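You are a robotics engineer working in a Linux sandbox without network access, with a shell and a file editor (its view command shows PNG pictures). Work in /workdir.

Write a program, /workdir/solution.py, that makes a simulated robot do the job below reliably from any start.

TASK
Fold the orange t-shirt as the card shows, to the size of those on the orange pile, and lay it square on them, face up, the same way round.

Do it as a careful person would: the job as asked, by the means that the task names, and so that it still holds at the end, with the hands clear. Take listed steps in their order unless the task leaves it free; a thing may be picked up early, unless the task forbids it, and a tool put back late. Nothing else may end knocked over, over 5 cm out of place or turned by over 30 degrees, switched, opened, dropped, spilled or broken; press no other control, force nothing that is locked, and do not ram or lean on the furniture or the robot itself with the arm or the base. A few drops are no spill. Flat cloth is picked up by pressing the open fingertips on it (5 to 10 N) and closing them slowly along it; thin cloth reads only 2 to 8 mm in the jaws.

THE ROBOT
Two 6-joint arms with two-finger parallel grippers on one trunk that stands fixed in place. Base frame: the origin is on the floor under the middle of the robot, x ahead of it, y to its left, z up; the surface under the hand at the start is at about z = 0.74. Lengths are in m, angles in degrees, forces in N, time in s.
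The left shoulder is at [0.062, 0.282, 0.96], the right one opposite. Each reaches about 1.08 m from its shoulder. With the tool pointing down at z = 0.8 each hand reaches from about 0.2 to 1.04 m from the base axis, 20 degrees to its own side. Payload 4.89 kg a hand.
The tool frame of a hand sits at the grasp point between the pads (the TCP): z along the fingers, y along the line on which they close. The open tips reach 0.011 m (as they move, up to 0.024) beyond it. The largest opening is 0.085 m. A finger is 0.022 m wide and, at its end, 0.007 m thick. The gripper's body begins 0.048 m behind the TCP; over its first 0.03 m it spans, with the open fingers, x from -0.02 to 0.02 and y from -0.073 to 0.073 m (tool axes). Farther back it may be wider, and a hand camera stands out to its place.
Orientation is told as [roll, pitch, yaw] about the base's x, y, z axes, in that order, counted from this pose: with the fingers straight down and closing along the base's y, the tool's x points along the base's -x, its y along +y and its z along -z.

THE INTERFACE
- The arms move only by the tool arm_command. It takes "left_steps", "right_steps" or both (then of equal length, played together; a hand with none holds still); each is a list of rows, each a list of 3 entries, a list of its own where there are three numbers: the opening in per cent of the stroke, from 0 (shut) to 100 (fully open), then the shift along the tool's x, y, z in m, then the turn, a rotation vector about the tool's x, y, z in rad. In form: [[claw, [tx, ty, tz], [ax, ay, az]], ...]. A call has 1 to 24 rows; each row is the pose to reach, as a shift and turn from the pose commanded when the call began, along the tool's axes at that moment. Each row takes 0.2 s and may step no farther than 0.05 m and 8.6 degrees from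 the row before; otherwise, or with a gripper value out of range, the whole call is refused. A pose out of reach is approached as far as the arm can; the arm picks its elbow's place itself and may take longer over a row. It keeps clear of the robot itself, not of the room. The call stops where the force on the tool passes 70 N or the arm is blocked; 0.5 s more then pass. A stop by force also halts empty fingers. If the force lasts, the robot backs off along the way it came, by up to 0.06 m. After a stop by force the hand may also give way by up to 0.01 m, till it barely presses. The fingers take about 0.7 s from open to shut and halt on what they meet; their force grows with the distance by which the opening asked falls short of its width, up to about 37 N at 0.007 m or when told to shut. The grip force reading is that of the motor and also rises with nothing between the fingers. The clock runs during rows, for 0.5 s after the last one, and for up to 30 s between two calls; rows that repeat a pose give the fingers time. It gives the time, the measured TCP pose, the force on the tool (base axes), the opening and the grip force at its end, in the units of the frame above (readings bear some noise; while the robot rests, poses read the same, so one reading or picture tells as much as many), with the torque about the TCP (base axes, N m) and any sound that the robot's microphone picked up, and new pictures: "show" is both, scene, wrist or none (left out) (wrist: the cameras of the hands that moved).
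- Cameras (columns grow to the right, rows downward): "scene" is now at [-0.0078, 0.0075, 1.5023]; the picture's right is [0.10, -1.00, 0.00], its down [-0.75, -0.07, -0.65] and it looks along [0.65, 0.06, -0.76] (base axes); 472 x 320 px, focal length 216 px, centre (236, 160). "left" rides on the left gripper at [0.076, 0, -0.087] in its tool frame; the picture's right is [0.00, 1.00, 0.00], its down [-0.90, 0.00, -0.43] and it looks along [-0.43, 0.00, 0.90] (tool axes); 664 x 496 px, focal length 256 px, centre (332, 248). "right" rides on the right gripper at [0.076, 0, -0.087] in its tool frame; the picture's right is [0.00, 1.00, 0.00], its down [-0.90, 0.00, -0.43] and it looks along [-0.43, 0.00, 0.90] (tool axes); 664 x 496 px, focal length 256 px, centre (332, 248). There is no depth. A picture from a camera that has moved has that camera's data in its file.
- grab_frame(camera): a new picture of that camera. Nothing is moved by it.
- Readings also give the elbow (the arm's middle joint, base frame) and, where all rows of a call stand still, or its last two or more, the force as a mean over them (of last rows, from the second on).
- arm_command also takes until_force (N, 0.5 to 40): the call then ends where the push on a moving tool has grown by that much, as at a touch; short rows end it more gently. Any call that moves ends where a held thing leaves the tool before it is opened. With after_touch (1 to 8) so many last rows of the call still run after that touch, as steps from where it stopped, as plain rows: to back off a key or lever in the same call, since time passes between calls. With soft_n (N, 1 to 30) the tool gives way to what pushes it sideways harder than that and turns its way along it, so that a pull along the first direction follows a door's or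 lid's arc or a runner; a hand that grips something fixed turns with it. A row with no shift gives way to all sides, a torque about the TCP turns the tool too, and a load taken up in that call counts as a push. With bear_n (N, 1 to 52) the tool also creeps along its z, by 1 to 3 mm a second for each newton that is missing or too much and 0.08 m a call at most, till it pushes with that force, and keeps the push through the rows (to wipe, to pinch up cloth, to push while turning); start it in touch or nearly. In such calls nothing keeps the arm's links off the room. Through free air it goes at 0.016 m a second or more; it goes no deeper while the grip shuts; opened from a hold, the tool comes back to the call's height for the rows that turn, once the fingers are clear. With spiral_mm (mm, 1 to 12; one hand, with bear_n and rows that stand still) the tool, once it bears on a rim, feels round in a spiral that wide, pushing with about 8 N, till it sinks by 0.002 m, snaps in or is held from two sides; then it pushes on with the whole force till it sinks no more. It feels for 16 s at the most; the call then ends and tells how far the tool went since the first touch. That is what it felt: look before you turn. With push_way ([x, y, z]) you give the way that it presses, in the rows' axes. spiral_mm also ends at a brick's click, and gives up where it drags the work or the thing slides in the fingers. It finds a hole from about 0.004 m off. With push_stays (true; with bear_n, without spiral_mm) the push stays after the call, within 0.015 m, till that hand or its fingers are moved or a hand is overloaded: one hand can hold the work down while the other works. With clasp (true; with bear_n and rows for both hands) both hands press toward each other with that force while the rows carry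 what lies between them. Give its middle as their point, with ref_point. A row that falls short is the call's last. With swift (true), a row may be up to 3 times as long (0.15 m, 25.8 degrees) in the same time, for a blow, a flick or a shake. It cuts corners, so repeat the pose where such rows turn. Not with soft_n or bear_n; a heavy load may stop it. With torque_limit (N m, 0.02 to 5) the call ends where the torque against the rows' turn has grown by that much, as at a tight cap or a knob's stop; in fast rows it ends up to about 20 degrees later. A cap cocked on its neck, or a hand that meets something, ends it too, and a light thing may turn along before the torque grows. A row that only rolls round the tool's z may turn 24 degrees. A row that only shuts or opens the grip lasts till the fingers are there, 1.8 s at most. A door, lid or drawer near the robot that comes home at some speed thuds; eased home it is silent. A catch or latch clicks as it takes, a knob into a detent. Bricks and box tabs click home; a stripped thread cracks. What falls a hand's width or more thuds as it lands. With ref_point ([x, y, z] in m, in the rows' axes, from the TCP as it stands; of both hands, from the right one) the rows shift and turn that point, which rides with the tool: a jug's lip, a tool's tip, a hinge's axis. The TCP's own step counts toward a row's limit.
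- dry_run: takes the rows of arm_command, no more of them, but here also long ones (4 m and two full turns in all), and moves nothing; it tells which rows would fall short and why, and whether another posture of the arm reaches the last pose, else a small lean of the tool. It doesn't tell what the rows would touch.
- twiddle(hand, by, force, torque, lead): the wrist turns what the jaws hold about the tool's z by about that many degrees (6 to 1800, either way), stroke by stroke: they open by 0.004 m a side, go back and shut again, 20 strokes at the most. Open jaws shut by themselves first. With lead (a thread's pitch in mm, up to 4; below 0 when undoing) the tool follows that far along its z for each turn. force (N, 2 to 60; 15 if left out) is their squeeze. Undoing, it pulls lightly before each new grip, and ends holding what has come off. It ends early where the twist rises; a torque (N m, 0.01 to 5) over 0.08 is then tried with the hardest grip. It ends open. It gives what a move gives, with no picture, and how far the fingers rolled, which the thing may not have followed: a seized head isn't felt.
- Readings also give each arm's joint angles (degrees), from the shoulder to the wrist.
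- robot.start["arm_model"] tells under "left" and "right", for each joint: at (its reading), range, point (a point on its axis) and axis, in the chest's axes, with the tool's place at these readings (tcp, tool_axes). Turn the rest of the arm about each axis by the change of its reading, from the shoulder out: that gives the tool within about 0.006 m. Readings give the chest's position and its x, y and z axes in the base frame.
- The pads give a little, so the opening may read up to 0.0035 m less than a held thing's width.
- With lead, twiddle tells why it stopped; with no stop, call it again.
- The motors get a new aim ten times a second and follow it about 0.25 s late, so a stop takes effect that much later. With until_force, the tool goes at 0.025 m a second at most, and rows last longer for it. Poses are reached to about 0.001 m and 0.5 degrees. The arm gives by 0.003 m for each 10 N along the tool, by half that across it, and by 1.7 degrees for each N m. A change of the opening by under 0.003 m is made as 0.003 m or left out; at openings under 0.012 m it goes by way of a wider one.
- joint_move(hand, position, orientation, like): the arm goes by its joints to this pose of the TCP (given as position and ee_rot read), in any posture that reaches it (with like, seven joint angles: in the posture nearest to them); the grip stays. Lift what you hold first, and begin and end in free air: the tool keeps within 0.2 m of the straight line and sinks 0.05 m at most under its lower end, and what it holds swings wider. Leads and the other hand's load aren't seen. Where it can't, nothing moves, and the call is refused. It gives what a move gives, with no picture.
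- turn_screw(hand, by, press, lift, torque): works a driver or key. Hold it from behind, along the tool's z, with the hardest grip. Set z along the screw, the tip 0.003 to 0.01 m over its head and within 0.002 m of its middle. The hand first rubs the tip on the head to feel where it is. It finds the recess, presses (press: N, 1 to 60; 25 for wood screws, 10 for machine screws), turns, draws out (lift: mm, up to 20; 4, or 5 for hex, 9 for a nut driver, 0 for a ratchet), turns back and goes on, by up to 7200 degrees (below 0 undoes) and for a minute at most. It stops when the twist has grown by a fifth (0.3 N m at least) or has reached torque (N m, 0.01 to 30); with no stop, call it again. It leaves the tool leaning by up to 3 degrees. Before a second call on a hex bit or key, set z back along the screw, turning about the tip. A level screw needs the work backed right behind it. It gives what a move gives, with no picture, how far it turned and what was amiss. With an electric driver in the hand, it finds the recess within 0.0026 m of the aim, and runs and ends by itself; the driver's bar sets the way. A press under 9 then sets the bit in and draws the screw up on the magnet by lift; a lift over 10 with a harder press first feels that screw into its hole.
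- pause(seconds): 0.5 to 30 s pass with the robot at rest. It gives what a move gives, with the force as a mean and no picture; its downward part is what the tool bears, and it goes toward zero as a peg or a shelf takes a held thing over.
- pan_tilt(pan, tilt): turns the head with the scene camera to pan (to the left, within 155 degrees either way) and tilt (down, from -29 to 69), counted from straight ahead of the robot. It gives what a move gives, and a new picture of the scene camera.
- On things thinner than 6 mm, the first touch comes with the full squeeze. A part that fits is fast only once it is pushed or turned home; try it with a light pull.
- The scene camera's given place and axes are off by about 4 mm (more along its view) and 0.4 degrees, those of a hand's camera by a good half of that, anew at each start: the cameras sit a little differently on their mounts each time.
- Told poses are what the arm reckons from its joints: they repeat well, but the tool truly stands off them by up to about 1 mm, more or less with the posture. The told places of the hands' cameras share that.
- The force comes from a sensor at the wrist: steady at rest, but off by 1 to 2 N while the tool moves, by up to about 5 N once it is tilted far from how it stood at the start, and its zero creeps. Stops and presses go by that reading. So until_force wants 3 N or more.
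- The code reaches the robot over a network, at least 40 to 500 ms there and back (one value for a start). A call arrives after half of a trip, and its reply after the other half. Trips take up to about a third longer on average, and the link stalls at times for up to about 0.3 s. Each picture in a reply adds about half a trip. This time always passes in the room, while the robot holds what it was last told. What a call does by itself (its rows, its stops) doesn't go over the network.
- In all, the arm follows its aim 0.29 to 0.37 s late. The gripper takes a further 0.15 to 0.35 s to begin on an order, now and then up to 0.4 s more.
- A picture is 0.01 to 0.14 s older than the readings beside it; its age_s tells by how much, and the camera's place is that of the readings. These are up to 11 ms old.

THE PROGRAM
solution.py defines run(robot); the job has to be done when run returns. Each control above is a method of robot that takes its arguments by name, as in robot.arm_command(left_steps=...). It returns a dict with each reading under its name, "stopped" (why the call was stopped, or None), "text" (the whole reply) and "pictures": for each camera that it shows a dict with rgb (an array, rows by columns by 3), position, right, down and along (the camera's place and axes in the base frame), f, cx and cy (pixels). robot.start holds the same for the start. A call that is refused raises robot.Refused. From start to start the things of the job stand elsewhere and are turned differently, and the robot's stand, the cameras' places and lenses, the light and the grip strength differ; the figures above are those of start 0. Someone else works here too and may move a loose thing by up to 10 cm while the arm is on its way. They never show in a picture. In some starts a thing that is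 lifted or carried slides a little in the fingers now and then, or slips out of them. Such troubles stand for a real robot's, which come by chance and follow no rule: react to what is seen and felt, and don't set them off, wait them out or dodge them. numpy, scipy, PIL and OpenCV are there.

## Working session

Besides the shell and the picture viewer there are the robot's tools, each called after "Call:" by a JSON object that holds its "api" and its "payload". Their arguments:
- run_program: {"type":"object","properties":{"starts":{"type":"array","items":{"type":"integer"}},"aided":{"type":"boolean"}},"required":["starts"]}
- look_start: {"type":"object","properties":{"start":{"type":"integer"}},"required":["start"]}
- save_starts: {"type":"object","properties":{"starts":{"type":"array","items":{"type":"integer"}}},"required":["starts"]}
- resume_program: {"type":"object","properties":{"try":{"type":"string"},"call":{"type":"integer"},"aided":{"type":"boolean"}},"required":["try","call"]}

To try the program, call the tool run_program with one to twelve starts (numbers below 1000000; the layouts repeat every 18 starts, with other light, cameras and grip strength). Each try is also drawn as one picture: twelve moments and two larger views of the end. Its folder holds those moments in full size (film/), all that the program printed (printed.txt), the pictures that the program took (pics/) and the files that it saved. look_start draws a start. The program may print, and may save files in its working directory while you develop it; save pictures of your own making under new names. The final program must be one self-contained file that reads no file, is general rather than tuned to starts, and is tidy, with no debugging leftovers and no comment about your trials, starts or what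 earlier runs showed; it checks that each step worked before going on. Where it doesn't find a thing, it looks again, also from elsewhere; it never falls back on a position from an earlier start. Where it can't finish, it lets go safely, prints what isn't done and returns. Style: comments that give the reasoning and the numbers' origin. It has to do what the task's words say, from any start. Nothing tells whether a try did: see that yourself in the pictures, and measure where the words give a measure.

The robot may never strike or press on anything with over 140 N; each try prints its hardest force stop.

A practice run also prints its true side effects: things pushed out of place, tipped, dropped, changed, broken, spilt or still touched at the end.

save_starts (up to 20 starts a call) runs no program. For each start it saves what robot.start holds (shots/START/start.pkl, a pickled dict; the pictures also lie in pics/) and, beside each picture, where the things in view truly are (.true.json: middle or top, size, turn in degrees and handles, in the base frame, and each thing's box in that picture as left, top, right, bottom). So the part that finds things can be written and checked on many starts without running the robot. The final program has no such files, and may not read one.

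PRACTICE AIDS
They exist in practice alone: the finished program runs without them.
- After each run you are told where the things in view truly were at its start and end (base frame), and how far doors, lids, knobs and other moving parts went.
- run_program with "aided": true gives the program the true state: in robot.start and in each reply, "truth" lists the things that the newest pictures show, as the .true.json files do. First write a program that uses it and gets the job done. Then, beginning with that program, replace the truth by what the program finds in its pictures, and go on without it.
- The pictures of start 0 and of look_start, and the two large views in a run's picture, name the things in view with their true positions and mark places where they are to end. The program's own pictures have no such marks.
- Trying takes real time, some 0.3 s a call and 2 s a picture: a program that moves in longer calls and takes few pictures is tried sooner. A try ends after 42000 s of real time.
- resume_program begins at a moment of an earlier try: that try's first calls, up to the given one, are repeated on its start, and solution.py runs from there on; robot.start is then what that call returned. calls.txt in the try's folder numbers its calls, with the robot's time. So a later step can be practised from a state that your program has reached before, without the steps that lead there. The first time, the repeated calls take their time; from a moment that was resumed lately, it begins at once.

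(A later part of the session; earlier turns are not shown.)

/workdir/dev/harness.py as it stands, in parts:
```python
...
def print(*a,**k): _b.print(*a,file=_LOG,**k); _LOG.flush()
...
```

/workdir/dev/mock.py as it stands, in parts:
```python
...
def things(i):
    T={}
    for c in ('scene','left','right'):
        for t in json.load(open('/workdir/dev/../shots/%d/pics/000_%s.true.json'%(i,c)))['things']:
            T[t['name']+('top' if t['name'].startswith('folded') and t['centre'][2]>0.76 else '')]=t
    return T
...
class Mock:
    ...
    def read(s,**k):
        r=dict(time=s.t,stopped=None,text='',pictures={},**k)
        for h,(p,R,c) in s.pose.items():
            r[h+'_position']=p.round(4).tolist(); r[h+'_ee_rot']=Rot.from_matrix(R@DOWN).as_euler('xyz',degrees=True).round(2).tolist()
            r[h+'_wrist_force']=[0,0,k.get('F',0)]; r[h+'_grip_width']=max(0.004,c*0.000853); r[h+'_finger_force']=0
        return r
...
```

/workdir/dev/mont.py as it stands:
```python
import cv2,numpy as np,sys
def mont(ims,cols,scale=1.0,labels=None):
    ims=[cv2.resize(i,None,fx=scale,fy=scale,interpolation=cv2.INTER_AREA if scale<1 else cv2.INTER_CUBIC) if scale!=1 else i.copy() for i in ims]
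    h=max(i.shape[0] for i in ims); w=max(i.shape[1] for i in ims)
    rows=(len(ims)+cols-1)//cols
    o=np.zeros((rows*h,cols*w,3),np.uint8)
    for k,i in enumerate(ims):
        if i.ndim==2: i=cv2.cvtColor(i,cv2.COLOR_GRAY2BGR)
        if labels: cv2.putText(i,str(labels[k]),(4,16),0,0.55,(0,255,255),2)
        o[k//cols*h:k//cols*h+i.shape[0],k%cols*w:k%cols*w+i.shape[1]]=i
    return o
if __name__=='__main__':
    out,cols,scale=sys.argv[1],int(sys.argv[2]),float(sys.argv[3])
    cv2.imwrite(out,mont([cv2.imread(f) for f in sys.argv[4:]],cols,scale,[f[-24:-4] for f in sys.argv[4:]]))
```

View /workdir/dev/out/a.png

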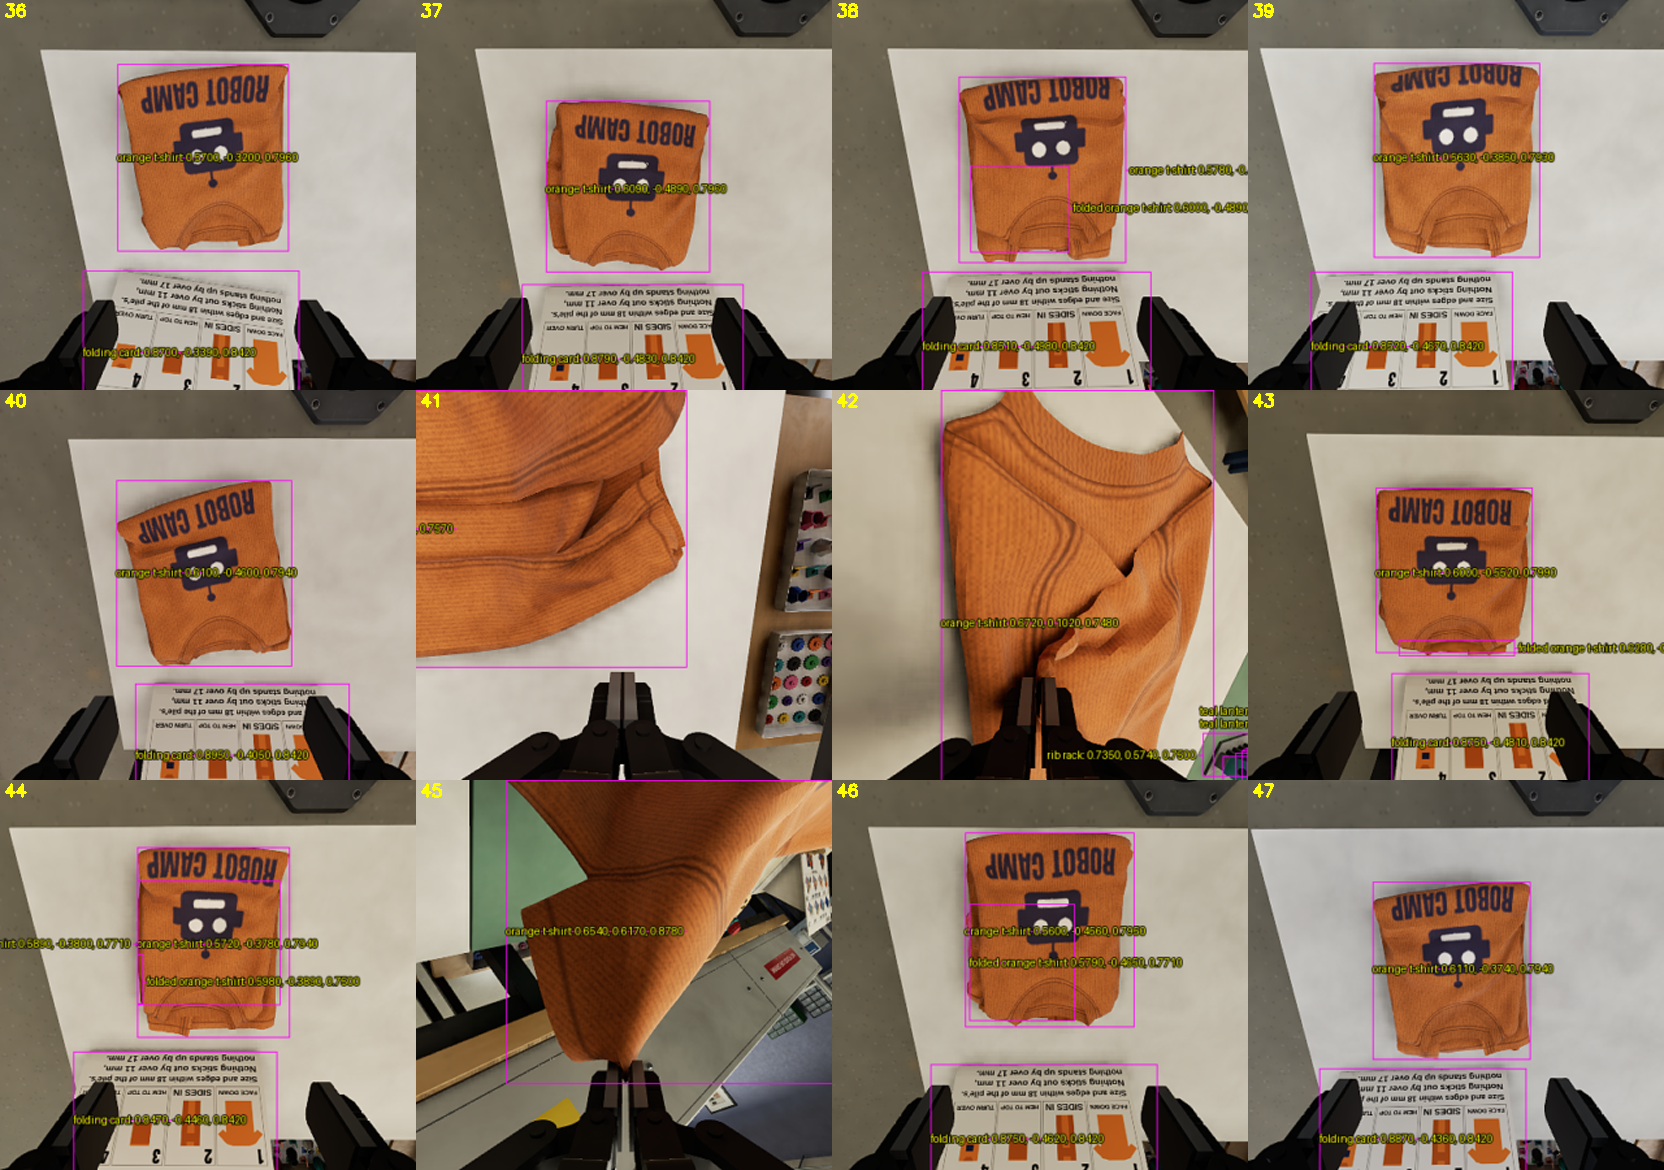

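```bash
cd /workdir; python - <<'E'
import sys,re,glob,ast,numpy as np
sys.path.insert(0,'dev')
from mock import things
np.set_printoptions(precision=3,suppress=True,linewidth=200)
for n in (36,37,38,39,40,43,44,46,47):
    L=open('runs/024_start%d/log.txt'%n).read().split('\n')
    tr=[ast.literal_eval(l.strip()[6:]) for l in L if l.startswith('   truth')]
    t=things(n%18)['folded orange t-shirttop']; c=np.array(t['centre'][:2]); a=np.radians(t['yaw']+90)
    u=np.array([np.cos(a),np.sin(a)]); 
    if u[0]<0: u=-u
    v=np.array([-u[1],u[0]])
    loc=lambda P:np.c_[(np.array(P)[:,:2]-c)@u,(np.array(P)[:,:2]-c)@v]
    f=tr[-1]
    print(n,[l for l in L if l.startswith('pack') or l.startswith('note lay')])
    print('   corners',loc(f['corners']).ravel(),'own',loc(f['own_corners']).ravel(),f['top_z'], {k:v for k,v in f.items() if k not in('corners','own_corners','centre','top_z')})
print(t)
E
```

```text
36 ['pack [0.4238 0.011 ] 0.2541613073978234 0.237051428714108 0.21550248998715787 -0.002439940772008535', 'note lay 0.25000370881535594 0.01547614005062396']
   corners [ 0.107  0.106 -0.116  0.103 -0.111 -0.099  0.108 -0.082] own [ 0.116  0.065  0.097 -0.088  0.016  0.045 -0.008 -0.045] 0.82 {'lies_open': 0.27, 'neck': [0.684, -0.304, 0.786]}
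37 ['pack [0.4214 0.0615] 0.43549625809151327 0.23659309262336942 0.2114146165975302 0.005283661181169241', 'note lay 0.2427551575996122 0.016081032488121382']
   corners [-0.121  0.091 -0.109 -0.095  0.092 -0.102  0.101  0.1  ] own [ 0.094  0.046  0.103 -0.072  0.002  0.043  0.004 -0.045] 0.82 {'lies_open': 0.28, 'neck': [0.728, -0.489, 0.788]}
38 ['pack [0.4172 0.0628] 0.546144445592738 0.2247885421806995 0.2086757726036212 -0.014184496122068497', 'note lay 0.2510069997169837 0.022109228768142097']
   corners [ 0.118  0.11  -0.117  0.104 -0.116 -0.093  0.118 -0.094] own [ 0.122  0.058  0.122 -0.054 -0.011  0.043 -0.008 -0.041] 0.818 {'lies_open': 0.29, 'neck': [0.678, -0.47, 0.801]}
39 ['pack [0.4159 0.0774] 0.42406730979982926 0.22430257887419344 0.20637697916212538 -0.009635035176337422', 'note lay 0.25228696137967754 0.02299219125274204']
   corners [ 0.116  0.112 -0.116  0.094 -0.11  -0.106  0.11  -0.098] own [ 0.128  0.072  0.125 -0.057 -0.033  0.029 -0.012 -0.057] 0.822 {'lies_open': 0.29, 'neck': [0.667, -0.373, 0.789]}
40 ['pack [ 0.4168 -0.0029] 0.19363683458553732 0.23639051329109398 0.20988587903469735 0.009936066864093648', 'note lay 0.2533621216454758 0.01748580417719089']
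   corners [ 0.116  0.106 -0.117  0.1   -0.11  -0.098  0.103 -0.109] own [ 0.118  0.085  0.118 -0.067 -0.006  0.042  0.017 -0.034] 0.816 {'lies_open': 0.28, 'neck': [0.721, -0.438, 0.79]}
43 ['pack [0.4208 0.0721] 0.025908801375132472 0.23567175370935248 0.21008855344981217 0.007767132477577067', 'note lay 0.19211826307637725 0.017223254683512403']
   corners [ 0.076  0.094 -0.122  0.092 -0.127 -0.094  0.087 -0.095] own [ 0.078  0.042  0.064 -0.092 -0.005  0.033 -0.007 -0.042] 0.826 {'lies_open': 0.25, 'neck': [0.71, -0.553, 0.784]}
44 ['pack [ 0.4225 -0.0017] 0.22083700312887547 0.23708267155715645 0.1871603647080117 0.04173429830219239', 'note lay 0.26766855104465415 0.01679293974374883']
   corners [ 0.103  0.107 -0.119  0.091 -0.113 -0.087  0.119 -0.092] own [ 0.114  0.048  0.127 -0.039 -0.021  0.026 -0.007 -0.073] 0.818 {'lies_open': 0.26, 'neck': [0.682, -0.393, 0.791]}
46 ['pack [ 0.42  -0.005] 0.36194533454209415 0.24013283728030368 0.2101276257592873 0.017665750372577768', 'note lay 0.25392127204951914 0.01589421738460772']
   corners [ 0.104  0.1   -0.12   0.107 -0.116 -0.091  0.103 -0.077] own [ 0.107  0.092  0.081 -0.08   0.014  0.056 -0.01  -0.034] 0.824 {'lies_open': 0.28, 'neck': [0.682, -0.448, 0.783]}
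47 ['pack [0.4179 0.0714] -0.025219163093823518 0.22936116191766912 0.20549752443550562 0.017081945746568596', 'note lay 0.25129003937101096 0.019964438726670915']
   corners [ 0.103  0.113 -0.116  0.097 -0.111 -0.101  0.119 -0.093] own [ 0.121  0.051  0.128 -0.061 -0.025  0.031 -0.022 -0.056] 0.817 {'lies_open': 0.28, 'neck': [0.719, -0.367, 0.79]}
{'name': 'folded orange t-shirt', 'centre': [0.628, -0.371, 0.771], 'size': [0.215, 0.244, 0.021], 'yaw': -87.0, 'tilt': 0, 'foot_top_z': [0.761, 0.781], 'box': [140, 78, 341, 278]}
```

```bash
cd /workdir; tail -32 runs/024_start38/log.txt | cut -c1-420
```

```text
#55 t155.6 real 2677 n12  | l [0.8095, 0.1589, 0.9006] [-0.1, -7.7, -89.1] F[-0.2, 0.2, 0.9] w0.0239 g0 | r [0.7002, -0.0608, 0.9395] [-0.1, 8.1, -89.7] F[-1.0, -0.3, 1.7] w0.0239 g0
#56 t158.0 real 2683 n7  | l [0.89, 0.1593, 0.7751] [-0.1, -7.7, -89.1] F[-0.2, 0.8, 1.0] w0.0244 g0 | r [0.8918, -0.0207, 0.7738] [-0.2, 8.1, -89.7] F[-1.3, 0.2, 1.0] w0.0239 g0
#57 t159.7 real 2700 n3 {'bear_n': 7} | l [0.8899, 0.1584, 0.7689] [-0.1, -7.7, -89.1] F[0.4, 1.4, 3.2] w0.0244 g0 | r [0.8921, -0.0201, 0.7698] [-0.1, 8.1, -89.7] F[-1.2, -0.1, 1.7] w0.0239 g0
#58 t161.3 real 2721 n3 {'bear_n': 7} | l [0.89, 0.1585, 0.7684] [0.0, -7.7, -89.1] F[-0.7, 1.0, 6.2] w0.0244 g0 | r [0.8918, -0.02, 0.7665] [-0.1, 8.2, -89.7] F[-1.3, -0.1, 3.6] w0.0239 g0
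#59 t163.0 real 2749 n3 {'bear_n': 7} | l [0.89, 0.1585, 0.7684] [0.0, -7.7, -89.1] F[-0.7, 0.7, 6.5] w0.0244 g0 | r [0.8923, -0.0192, 0.7665] [-0.1, 8.2, -89.7] F[-1.6, -1.3, 5.9] w0.0239 g0
#60 t169.0 real 3032 n1 {'bear_n': 7} | l [0.89, 0.1583, 0.7685] [0.0, -7.6, -89.1] F[1.1, 0.6, 6.2] w0.0044 g3 | r [0.8925, -0.019, 0.7666] [0.2, 8.1, -89.6] F[-0.1, -0.4, 7.2] w0.0032 g6
#61 t171.1 real 3129 n2  | l [0.8897, 0.1583, 0.7789] [-0.2, -7.6, -89.1] F[-0.2, 0.4, 0.4] w0.0021 g32 | r [0.8917, -0.0195, 0.7764] [-0.1, 8.0, -89.7] F[-1.0, -0.1, 0.5] w0.0028 g5
#62 t177.0 real 3394 n24  | l [0.426, 0.1559, 0.8155] [33.6, -6.9, -93.9] F[0.0, 1.1, 1.1] w0.0021 g32 | r [0.4277, -0.0243, 0.8169] [33.7, 6.6, -84.8] F[-2.9, -0.5, 0.5] w0.0028 g4
#63 t179.2 real 3504 n1  | l [0.4194, 0.1555, 0.7942] [35.3, -6.9, -94.1] F[-0.4, 0.8, 1.5] w0.0021 g32 | r [0.4221, -0.0238, 0.7953] [35.3, 6.6, -84.6] F[-3.1, -0.2, 0.6] w0.0028 g4
#64 t181.0 real 3544 n1  | l [0.4195, 0.1555, 0.7942] [35.3, -6.9, -94.1] F[-0.1, 1.2, 1.6] w0.0299 g0 | r [0.4219, -0.0238, 0.7954] [35.3, 6.6, -84.6] F[-2.8, -0.3, 0.6] w0.0297 g0
#65 t183.0 real 3580 n5  | l [0.3797, 0.1554, 0.8339] [35.4, -6.9, -94.1] F[-0.4, 0.9, 1.0] w0.0299 g0 | r [0.3819, -0.0243, 0.8357] [35.3, 6.6, -84.6] F[-3.7, -0.1, -0.3] w0.0297 g0
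#66 t187.5 real 3604 n17  | l [0.6386, 0.1318, 1.2093] [-0.4, -3.0, -0.2] F[-0.4, 0.2, 0.0] w0.0851 g0 | r [0.6118, -0.4856, 1.1] [0.1, 0.3, 0.1] F[-0.6, -0.3, 0.4] w0.0851 g0
   truth {'centre': [0.545, 0.066, 0.751], 'corners': [[0.64, 0.161, 0.754], [0.395, 0.15, 0.739], [0.399, -0.028, 0.729], [0.648, -0.03, 0.755]], 'top_z': 0.784, 'own_corners': [[0.42, 0.106, 0.701], [0.424, 0.033, 0.705], [0.567, 0.102, 0.753], [0.552, 0.005, 0.752]], 'lies_open': 0.27, 'neck': [0.451, 0.072, 0.742]}
pack [0.4172 0.0628] 0.546144445592738 0.2247885421806995 0.2086757726036212 -0.014184496122068497
   truth {'centre': [0.545, 0.066, 0.751], 'corners': [[0.64, 0.161, 0.754], [0.395, 0.15, 0.739], [0.399, -0.028, 0.729], [0.648, -0.03, 0.755]], 'top_z': 0.784, 'own_corners': [[0.42, 0.106, 0.701], [0.424, 0.033, 0.705], [0.567, 0.102, 0.753], [0.552, 0.005, 0.752]], 'lies_open': 0.27, 'neck': [0.451, 0.072, 0.742]}
#69 t193.2 real 3630 n17  | l [0.6298, 0.1517, 0.7711] [-20.0, -5.7, -87.4] F[0.2, 0.6, 0.7] w0.0520 g0 | r [0.6311, -0.0202, 0.7721] [20.2, -5.6, 88.8] F[1.7, 0.3, 0.4] w0.0520 g0
#70 t194.6 real 3688 n1  | l [0.6295, 0.1516, 0.7714] [-19.9, -5.7, -87.4] F[-0.1, 0.4, 0.4] w0.0520 g0 | r [0.6319, -0.0207, 0.7723] [20.1, -5.6, 88.7] F[1.7, 0.8, 1.1] w0.0520 g0
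#71 t208.0 real 4186 n6  | l [0.6246, 0.1525, 0.77] [-20.1, -5.9, -87.4] F[0.2, -0.5, 3.4] w0.0147 g4 | r [0.6265, -0.0217, 0.7699] [20.1, -5.6, 88.7] F[1.8, 1.0, 1.7] w0.0156 g2
#72 t210.2 real 4276 n1  | l [0.622, 0.1523, 0.7708] [-20.2, -6.0, -87.4] F[0.0, -0.3, 6.9] w0.0087 g27 | r [0.6229, -0.021, 0.7707] [20.2, -5.8, 88.7] F[1.4, 1.0, 5.8] w0.0085 g28
#73 t211.6 real 4337 n2  | l [0.6214, 0.1522, 0.7877] [-20.1, -6.0, -87.4] F[-0.2, -0.3, -0.3] w0.0080 g24 | r [0.6239, -0.0213, 0.7885] [20.0, -5.7, 88.7] F[1.8, 1.8, -0.4] w0.0080 g27
#74 t214.9 real 4447 n11  | l [0.5103, 0.1504, 1.061] [15.2, -5.4, -91.2] F[-0.7, 0.3, -0.4] w0.0080 g23 | r [0.5123, -0.0233, 1.0609] [-14.8, -5.9, 92.0] F[-2.4, -0.4, -0.6] w0.0076 g26
note lay 0.2510069997169837 0.022109228768142097
#75 t219.7 real 4575 n19  | l [0.6343, -0.3934, 1.0557] [33.5, -16.6, -98.3] F[-0.2, 0.1, 0.3] w0.0076 g23 | r [0.6428, -0.5715, 1.0585] [-30.1, -5.3, 95.1] F[-3.1, 0.7, 0.2] w0.0076 g26
   truth {'centre': [0.65, -0.482, 0.962], 'corners': [[0.671, -0.386, 0.919], [0.626, -0.391, 0.824], [0.619, -0.579, 0.845], [0.668, -0.577, 0.952]], 'top_z': 1.068, 'own_corners': [[0.645, -0.438, 0.811], [0.654, -0.532, 0.812], [0.65, -0.45, 0.957], [0.659, -0.521, 0.949]], 'lies_open': 0.08, 'neck': [0.671, -0.475, 0.862]}
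   truth {'centre': [0.65, -0.481, 0.962], 'corners': [[0.672, -0.386, 0.92], [0.627, -0.39, 0.825], [0.619, -0.579, 0.845], [0.668, -0.577, 0.952]], 'top_z': 1.068, 'own_corners': [[0.645, -0.437, 0.811], [0.651, -0.531, 0.812], [0.65, -0.449, 0.957], [0.659, -0.521, 0.949]], 'lies_open': 0.08, 'neck': [0.671, -0.474, 0.862]}
#78 t223.1 real 4647 n6  | l [0.7134, -0.3875, 1.0431] [42.4, -21.7, -105.1] F[-0.2, 0.4, 0.4] w0.0076 g23 | r [0.721, -0.5684, 1.0474] [-35.0, -5.0, 95.5] F[-4.3, 0.4, -0.3] w0.0076 g26
#79 t227.8 real 4753 n18  | l [0.5026, -0.4006, 0.8237] [20.6, -11.0, -92.1] F[1.0, 0.0, 1.9] w0.0080 g24 | r [0.5094, -0.5757, 0.8259] [-20.1, -5.9, 94.1] F[-1.2, -0.6, 1.2] w0.0076 g26
#80 t229.6 real 4805 n1  | l [0.5027, -0.4006, 0.8235] [20.6, -10.9, -92.1] F[0.1, 0.8, 0.9] w0.0380 g0 | r [0.5095, -0.5755, 0.8258] [-20.1, -5.9, 94.1] F[-2.3, -0.8, 0.6] w0.0384 g0
#81 t231.9 real 4846 n6  | l [0.4574, -0.4021, 0.9038] [20.6, -10.9, -92.1] F[-0.1, 1.2, 0.1] w0.0380 g0 | r [0.4639, -0.5776, 0.9058] [-20.1, -5.8, 94.1] F[-2.8, -0.6, 0.3] w0.0384 g0
#82 t236.3 real 4855 n17  | l [0.6396, 0.1287, 1.21] [0.1, -3.1, -0.3] F[-0.4, -0.1, 0.0] w0.0851 g0 | r [0.6102, -0.485, 1.0992] [-0.4, 0.2, 0.3] F[-0.6, -0.3, 0.3] w0.0851 g0
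   truth {'centre': [0.578, -0.483, 0.793], 'corners': [[0.714, -0.375, 0.784], [0.479, -0.389, 0.8], [0.487, -0.586, 0.8], [0.721, -0.579, 0.795]], 'top_z': 0.818, 'own_corners': [[0.72, -0.427, 0.792], [0.724, -0.539, 0.792], [0.587, -0.446, 0.794], [0.593, -0.53, 0.791]], 'lies_open': 0.29, 'neck': [0.678, -0.47, 0.801]}
   truth {'centre': [0.578, -0.483, 0.793], 'corners': [[0.714, -0.375, 0.784], [0.479, -0.389, 0.8], [0.487, -0.586, 0.8], [0.721, -0.579, 0.795]], 'top_z': 0.818, 'own_corners': [[0.72, -0.427, 0.792], [0.724, -0.539, 0.792], [0.587, -0.446, 0.794], [0.593, -0.53, 0.791]], 'lies_open': 0.29, 'neck': [0.678, -0.47, 0.801]}
```

```bash
cd /workdir; grep -v truth runs/024_start42/log.txt | tail -28 | cut -c1-330; grep -l "left the" runs/*/log.txt; grep -h ">>" runs/02[0-4]*/log.txt | cut -c1-150 | sort | uniq -c | sort -rn | head -20
```

```text
#34 t82.1 real 1568 n5  | l [0.8772, 0.1872, 0.8248] [-34.9, -0.2, 20.8] F[-0.5, 0.1, -2.4] w0.0297 g0 | r [0.5331, 0.1597, 0.8252] [-34.6, 0.1, 20.9] F[-0.1, -0.1, -0.6] w0.0300 g0
#35 t86.2 real 1572 n17  | l [0.6403, 0.1311, 1.2112] [0.0, -3.0, 0.0] F[0.2, 0.3, -0.3] w0.0853 g0 | r [0.6098, -0.4537, 1.0993] [0.2, 0.1, -0.3] F[0.3, 0.7, -0.4] w0.0853 g0
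#37 t89.4 real 1576 n10  | l [0.8108, 0.3273, 0.9002] [0.0, 0.0, 21.5] F[-0.2, 0.0, -0.4] w0.0200 g0 | r [0.4804, -0.0601, 0.9404] [0.4, 0.2, 21.2] F[0.0, -0.7, 0.5] w0.0208 g0
#38 t92.1 real 1582 n10  | l [0.8278, 0.3266, 0.7692] [0.0, 0.0, 21.4] F[0.0, -0.3, -0.1] w0.0200 g0 | r [0.4801, 0.2989, 0.7699] [0.4, 0.3, 21.2] F[0.0, 0.2, 0.9] w0.0208 g0
#39 t93.4 real 1600 n3 {'bear_n': 7} | l [0.8287, 0.326, 0.7657] [-0.2, -0.2, 21.4] F[-1.8, -0.3, 8.8] w0.0205 g0 | r [0.4802, 0.2993, 0.7666] [0.5, 0.1, 21.2] F[-0.7, -1.6, 8.0] w0.0208 g1
#40 t99.2 real 1688 n1 {'bear_n': 7} | l [0.8294, 0.3261, 0.766] [-0.3, 0.1, 21.3] F[-0.1, 0.0, 7.0] w0.0019 g3 | r [0.4805, 0.2995, 0.7666] [0.4, -0.3, 21.1] F[0.7, -0.1, 6.9] w0.0027 g5
#41 t100.3 real 1706 n2  | l [0.8279, 0.3264, 0.7767] [-0.2, 0.2, 21.3] F[0.3, -0.1, -0.5] w0.0011 g2 | r [0.4806, 0.2993, 0.7773] [0.3, -0.1, 21.1] F[0.5, -0.2, -0.1] w0.0027 g5
#42 t105.0 real 1789 n19  | l [0.8698, 0.2017, 0.7853] [36.4, -13.1, 11.9] F[1.4, -1.0, 3.9] w0.0008 g0 | r [0.6009, -0.0089, 0.7839] [34.9, 0.3, 21.7] F[0.4, 0.5, 1.1] w0.0024 g4
      >> stopped in row 19 (left hand): the held thing left the tool; the commanded pose is now the measured one ['stopped in row 19 (left hand): the held thing left the tool; the commanded pose is now the measured one']
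Traceback (most recent call last):
  File "solution.py", line 741, in run
    try: job.do()
         ~~~~~~^^
  File "solution.py", line 668, in do
    self.side_in(frame, shirt, 1)
    ~~~~~~~~~~~~^^^^^^^^^^^^^^^^^
  File "solution.py", line 571, in side_in
    self.fold(grips, {"right": frame.at(0, side * (P["half"] + 0.004)), "left": frame.at(0, side * (P["half_hem"] + 0.004))}, -side * frame.v,
    ~~~~~~~~~^^^^^^^^^^^^^^^^^^^^^^^^^^^^^^^^^^^^^^^^^^^^^^^^^^^^^^^^^^^^^^^^^^^^^^^^^^^^^^^^^^^^^^^^^^^^^^^^^^^^^^^^^^^^^^^^^^^^^^^^^^^^^^^^^
  File "solution.py", line 478, in fold
    arms.go(goals, step=0.03)
    ~~~~~~~^^^^^^^^^^^^^^^^^^
  File "solution.py", line 361, in go
    raise Trouble("a hand was stopped on its way or could not reach")
<run_path>.Trouble: a hand was stopped on its way or could not reach

runs/020_start1/log.txt
runs/024_start41/log.txt
runs/024_start42/log.txt
      6       >> stopped in row 18 (right hand): the force on the tool passed its limit at 70 N (the readings are from after the stop); the commanded pose is 
      1       >> stopped in row 6 (right hand): the held thing left the tool; the commanded pose is now the measured one ['stopped in row 6 (right hand): the 
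      1       >> stopped in row 5 (left hand): the held thing left the tool; the commanded pose is now the measured one ['stopped in row 5 (left hand): the he
      1       >> stopped in row 19 (right hand): the force on the tool passed its limit at 70 N (the readings are from after the stop); the commanded pose is 
      1       >> stopped in row 19 (left hand): the held thing left the tool; the commanded pose is now the measured one ['stopped in row 19 (left hand): the 
      1       >> stopped in row 17 (right hand): the force on the tool passed its limit at 70 N (the readings are from after the stop); the commanded pose is 
      1       >> stopped in row 16 (right hand): the force on the tool passed its limit at 94 N (the readings are from after the stop); the commanded pose is 
      1       >> stopped in row 16 (right hand): the force on the tool passed its limit at 70 N (the readings are from after the stop); the commanded pose is 
      1       >> None ['right hand out of reach, approached as far as the arm can: row 6 (row 6: joint 3 at its end (1 is at the shoulder); short by 0.024 m a
      1       >> None ['right hand out of reach, approached as far as the arm can: row 3 (row 3: the arm would meet the other arm; short by 0.021 m and 0.0 de
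      1       >> None ['right hand out of reach, approached as far as the arm can: row 2 (row 2: the arm would meet the other arm; short by 0.035 m and 0.0 de
      1       >> None ['right hand out of reach, approached as far as the arm can: row 16 (row 16: joint 3 at its end (1 is at the shoulder); short by 0.014 m
```

View /workdir/runs/024_start42/film.png

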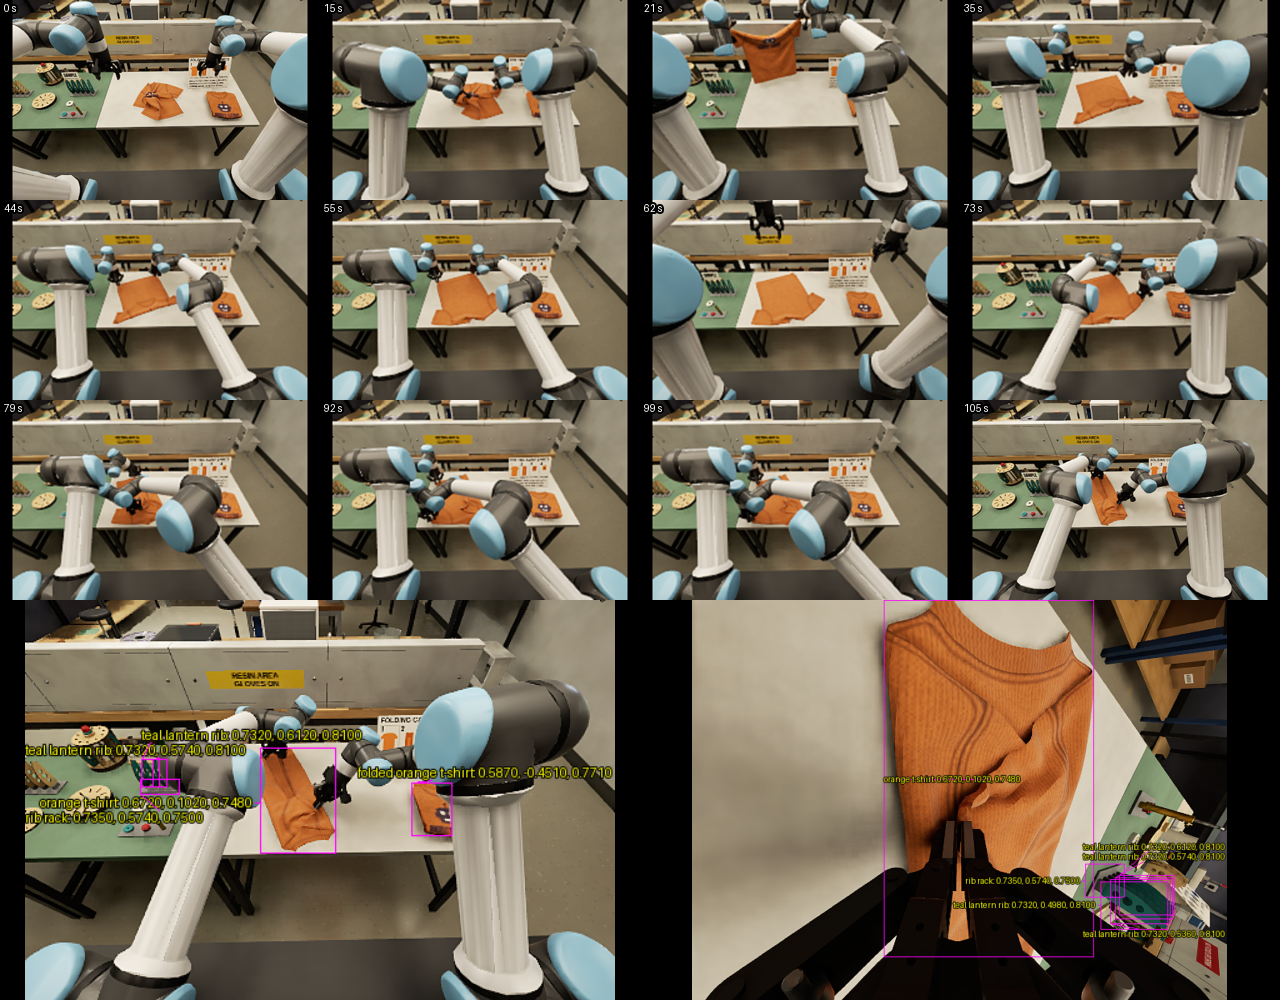

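```bash
cd /workdir/dev; cat mock.py | head -60; python - <<'E'
from mock import things,rect
import numpy as np
for n in range(18):
    T=things(n); c=T.get('folding card'); p=T['folded orange t-shirttop']
    print(n,c and (c['centre'],c['size'],c['yaw'],c.get('tilt')),p['centre'],p['yaw'])
E
ls ../shots/9/pics
```

```text
"""kinematic stand-in: checks rows, reach, joint limits, gaps; draws flat pictures"""
import numpy as np,cv2,json,pickle
from scipy.spatial.transform import Rotation as Rot
from ik2 import joints
from caps import caps,gap
from base import rot,DOWN
LIM=np.array([[-170,170],[-95,112],[2,164],[-66,273],[-170,170],[-175,175]])
EDGE={0:.495,1:.345,2:.345,4:.395,7:.295,9:.495,12:.445,14:.345,17:.495,3:.445,5:.395,6:.395,8:.445,10:.345,11:.445,13:.395,15:.395,16:.395}
def things(i):
    T={}
    for c in ('scene','left','right'):
        for t in json.load(open('/workdir/dev/../shots/%d/pics/000_%s.true.json'%(i,c)))['things']:
            T[t['name']+('top' if t['name'].startswith('folded') and t['centre'][2]>0.76 else '')]=t
    return T
def rect(c,yaw,l,w):
    a=np.radians(yaw); u=np.array([np.cos(a),np.sin(a)]); v=np.array([-u[1],u[0]])
    return np.array([np.array(c[:2])+i*l/2*u+j*w/2*v for i,j in ((1,1),(-1,1),(-1,-1),(1,-1))])
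CRUMPLE=np.load('/workdir/dev/crumple.npy')
class Mock:
    class Refused(Exception): pass
    def __init__(s,i,verbose=False):
        st=pickle.load(open('/workdir/shots/%d/start.pkl'%i,'rb')); s.T=things(i); s.verbose=verbose
        s.pose={h:(np.array(st[h+'_position']),rot(*st[h+'_ee_rot']),100) for h in ('left','right')}
        s.edge=s.T['teal lantern rib']['centre'][1]*0+EDGE[i]; s.t=0; s.n=0; s.worst={}; s.rec=[]
        t=s.T['orange t-shirt']; o=np.array(t['own_corners'])[:,:2]; o0=np.array([[0.534,0.212],[0.478,-0.074],[0.702,-0.138],[0.622,0.257]])
        M,_=cv2.estimateAffinePartial2D(o0.astype('f4'),o.astype('f4'),method=cv2.LMEDS); s.shirt=CRUMPLE@M[:,:2].T+M[:,2]; s.shirt_z=0.742
        p=s.T['folded orange t-shirttop']; s.pile=rect(p['centre'],p['yaw']+90,0.235,0.205)
        c=s.T.get('folding card') or dict(centre=[0.87,{7:-0.48,9:-0.26,10:-0.476,11:-0.44,8:-0.45}.get(i,p['centre'][1]+0.03)],yaw=-90)
        s.card=c; a=np.radians(c['yaw']+90); s.cu=np.array([np.cos(a),np.sin(a),0]); s.cv=np.array([-np.sin(a),np.cos(a),0])
        s.cardpts=np.array([np.r_[c['centre'][:2],0.74]+s.cu*t*0.079+s.cv*w+(0,0,0.205*(1-abs(t))) for t in np.linspace(-1,1,31) for w in np.linspace(-.16,.16,23)])
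        from scipy.spatial import cKDTree; s.ctree=cKDTree(s.cardpts)
        s.start=s.read(); s.hook=None
    def read(s,**k):
        r=dict(time=s.t,stopped=None,text='',pictures={},**k)
        for h,(p,R,c) in s.pose.items():
            r[h+'_position']=p.round(4).tolist(); r[h+'_ee_rot']=Rot.from_matrix(R@DOWN).as_euler('xyz',degrees=True).round(2).tolist()
            r[h+'_wrist_force']=[0,0,k.get('F',0)]; r[h+'_grip_width']=max(0.004,c*0.000853); r[h+'_finger_force']=0
        return r
    def note(s,key,val,txt):
        if key not in s.worst or val>s.worst[key][0]: s.worst[key]=(round(float(val),3),txt)
    def arm_command(s,left_steps=None,right_steps=None,**kw):
        S={h:r for h,r in (('left',left_steps),('right',right_steps)) if r}; s.n+=1
        n=len(next(iter(S.values()))); assert 1<=n<=24 and all(len(r)==n for r in S.values())
        base=dict(s.pose)
        for k in range(n):
            for h,rows in S.items():
                c,t,w=rows[k]; p0,R0,_=base[h]; assert 0<=c<=100
                p=p0+R0@t; R=R0@Rot.from_rotvec(w).as_matrix(); pp,RR,_=s.pose[h]
                rv=np.degrees(Rot.from_matrix(RR.T@R).as_rotvec())
                assert np.linalg.norm(p-pp)<=0.05 and (np.linalg.norm(rv)<=8.6 or np.linalg.norm(rv[:2])<1e-3 and abs(rv[2])<=24),(k,p-pp,rv)
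                s.pose[h]=(p,R,c); q,D=joints(h,p,R)
                s.note('D '+h,D,'call %d row %d'%(s.n,k))
                over=np.maximum(LIM[:,0]-q,q-LIM[:,1]); over[2]=q[2]-164; s.note('joint '+h,over.max(),'q%d call %d row %d'%(over.argmax()+1,s.n,k))
                s.note('sing '+h,abs(q[4]-90),'call %d'%s.n)
            s.rec.append((s.n,{h:s.pose[h] for h in s.pose}))
            C={h:caps(h,*s.pose[h][:2])[0] for h in s.pose}
            g=gap(C['left'],C['right']); s.note('-gap',-g[0],'%s call %d row %d'%(g[1],s.n,k))
            for h in S:
                for name,(a,b,r) in C[h].items():
                    P=a+(b-a)*np.linspace(0,1,12)[:,None]
0 ([0.87, -0.339, 0.842], [0.32, 0.158, 0.205], -100.0, 0) [0.584, -0.321, 0.771] -86.0
1 ([0.879, -0.483, 0.842], [0.32, 0.158, 0.205], -89.0, 0) [0.623, -0.496, 0.771] -97.0
2 ([0.851, -0.498, 0.842], [0.32, 0.158, 0.205], -87.0, 0) [0.6, -0.489, 0.771] -88.0
3 ([0.852, -0.467, 0.842], [0.32, 0.158, 0.205], -88.0, 0) [0.584, -0.383, 0.771] -92.0
4 ([0.895, -0.405, 0.842], [0.32, 0.158, 0.205], -91.0, 0) [0.623, -0.459, 0.771] -78.0
5 ([0.856, -0.459, 0.842], [0.32, 0.158, 0.205], -86.0, 0) [0.589, -0.372, 0.771] -91.0
6 ([0.848, -0.395, 0.842], [0.32, 0.158, 0.205], -89.0, 0) [0.587, -0.451, 0.771] -93.0
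7 None [0.628, -0.55, 0.771] -90.0
8 ([0.847, -0.446, 0.842], [0.32, 0.158, 0.205], -90.0, 0) [0.589, -0.38, 0.771] -92.0
9 ([0.863, -0.253, 0.842], [0.32, 0.158, 0.205], -86.0, 0) [0.596, -0.308, 0.771] -91.0
10 ([0.875, -0.462, 0.842], [0.32, 0.158, 0.205], -89.0, 0) [0.579, -0.465, 0.771] -90.0
11 ([0.887, -0.436, 0.842], [0.32, 0.158, 0.205], -89.0, 0) [0.628, -0.371, 0.771] -87.0
12 ([0.856, -0.401, 0.842], [0.32, 0.158, 0.205], -90.0, 0) [0.587, -0.39, 0.771] -91.0
13 None [0.606, -0.431, 0.771] -96.0
14 ([0.857, -0.464, 0.842], [0.32, 0.158, 0.205], -88.0, 0) [0.592, -0.451, 0.771] -94.0
15 ([0.859, -0.42, 0.842], [0.32, 0.158, 0.205], -90.0, 0) [0.6, -0.377, 0.771] -96.0
16 ([0.883, -0.403, 0.842], [0.32, 0.158, 0.205], -87.0, 0) [0.598, -0.41, 0.771] -89.0
17 ([0.868, -0.286, 0.842], [0.32, 0.158, 0.205], -87.0, 0) [0.599, -0.322, 0.771] -83.0
000_left.json
000_left.png
000_left.true.json
000_right.json
000_right.png
000_right.true.json
000_scene.json
000_scene.png
000_scene.true.json
```

```bash
cd /workdir/dev; python mont.py out/a.png 2 1 ../shots/9/pics/000_left.png ../shots/9/pics/000_right.png ../shots/7/pics/000_left.png ../shots/7/pics/000_right.png; cat m2.py
```

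```text
from mock import *
import glob,sys
exec(''.join(open(f).read() for f in sorted(glob.glob('src/*.py'))+['harness.py',sys.argv[1]]))
import io,contextlib,builtins
T=np.array([PEAK,SEAM,SLEEVE_TIP,SLEEVE_LOW,ARMPIT,HEM]); T=np.vstack([T,T[::-1]*(1,-1),[[0.016,0]]])
def hook(name,after):
    old=getattr(Job,name)
    def new(self,*a,**k):
        m.report('  look') if 0 else None
        r=old(self,*a,**k); after(r,*a); m.report('  %d %s'%(i,name)); return r
    setattr(Job,name,new)
def st(f,pts): m.f=f; m.pts=pts; m.shirt=f.at(*pts.T)
def cut(r,f,s,side):
    p=m.pts.copy(); p[p[:,1]*side>0.102,1]=0.102*side; st(m.f,p)
hook('face_down',lambda r,*a: st(r,T)); hook('spread',lambda r,*a: st(r,T)); hook('side_in',cut)
hook('square_up',lambda r,*a: st(r,m.pts)); hook('hem_to_top',lambda r,*a: st(m.f,np.array([[0,.105],[.24,.105],[.24,-.105],[0,-.105]])))
hook('turn_over',lambda r,*a: None)
_rep=Mock.report
def rep(s,tag):
    with contextlib.redirect_stdout(io.StringIO()) as o: _rep(s,tag)
    if o.getvalue().strip()!=tag.strip(): builtins.print(o.getvalue(),end='')
Mock.report=rep
P0=dict(P) if 'P' in globals() else None
for i in map(int,sys.argv[2:]):
    if P0: P.update(P0)
    m=Mock(i); run(m); m.report('  %d end'%i)
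```

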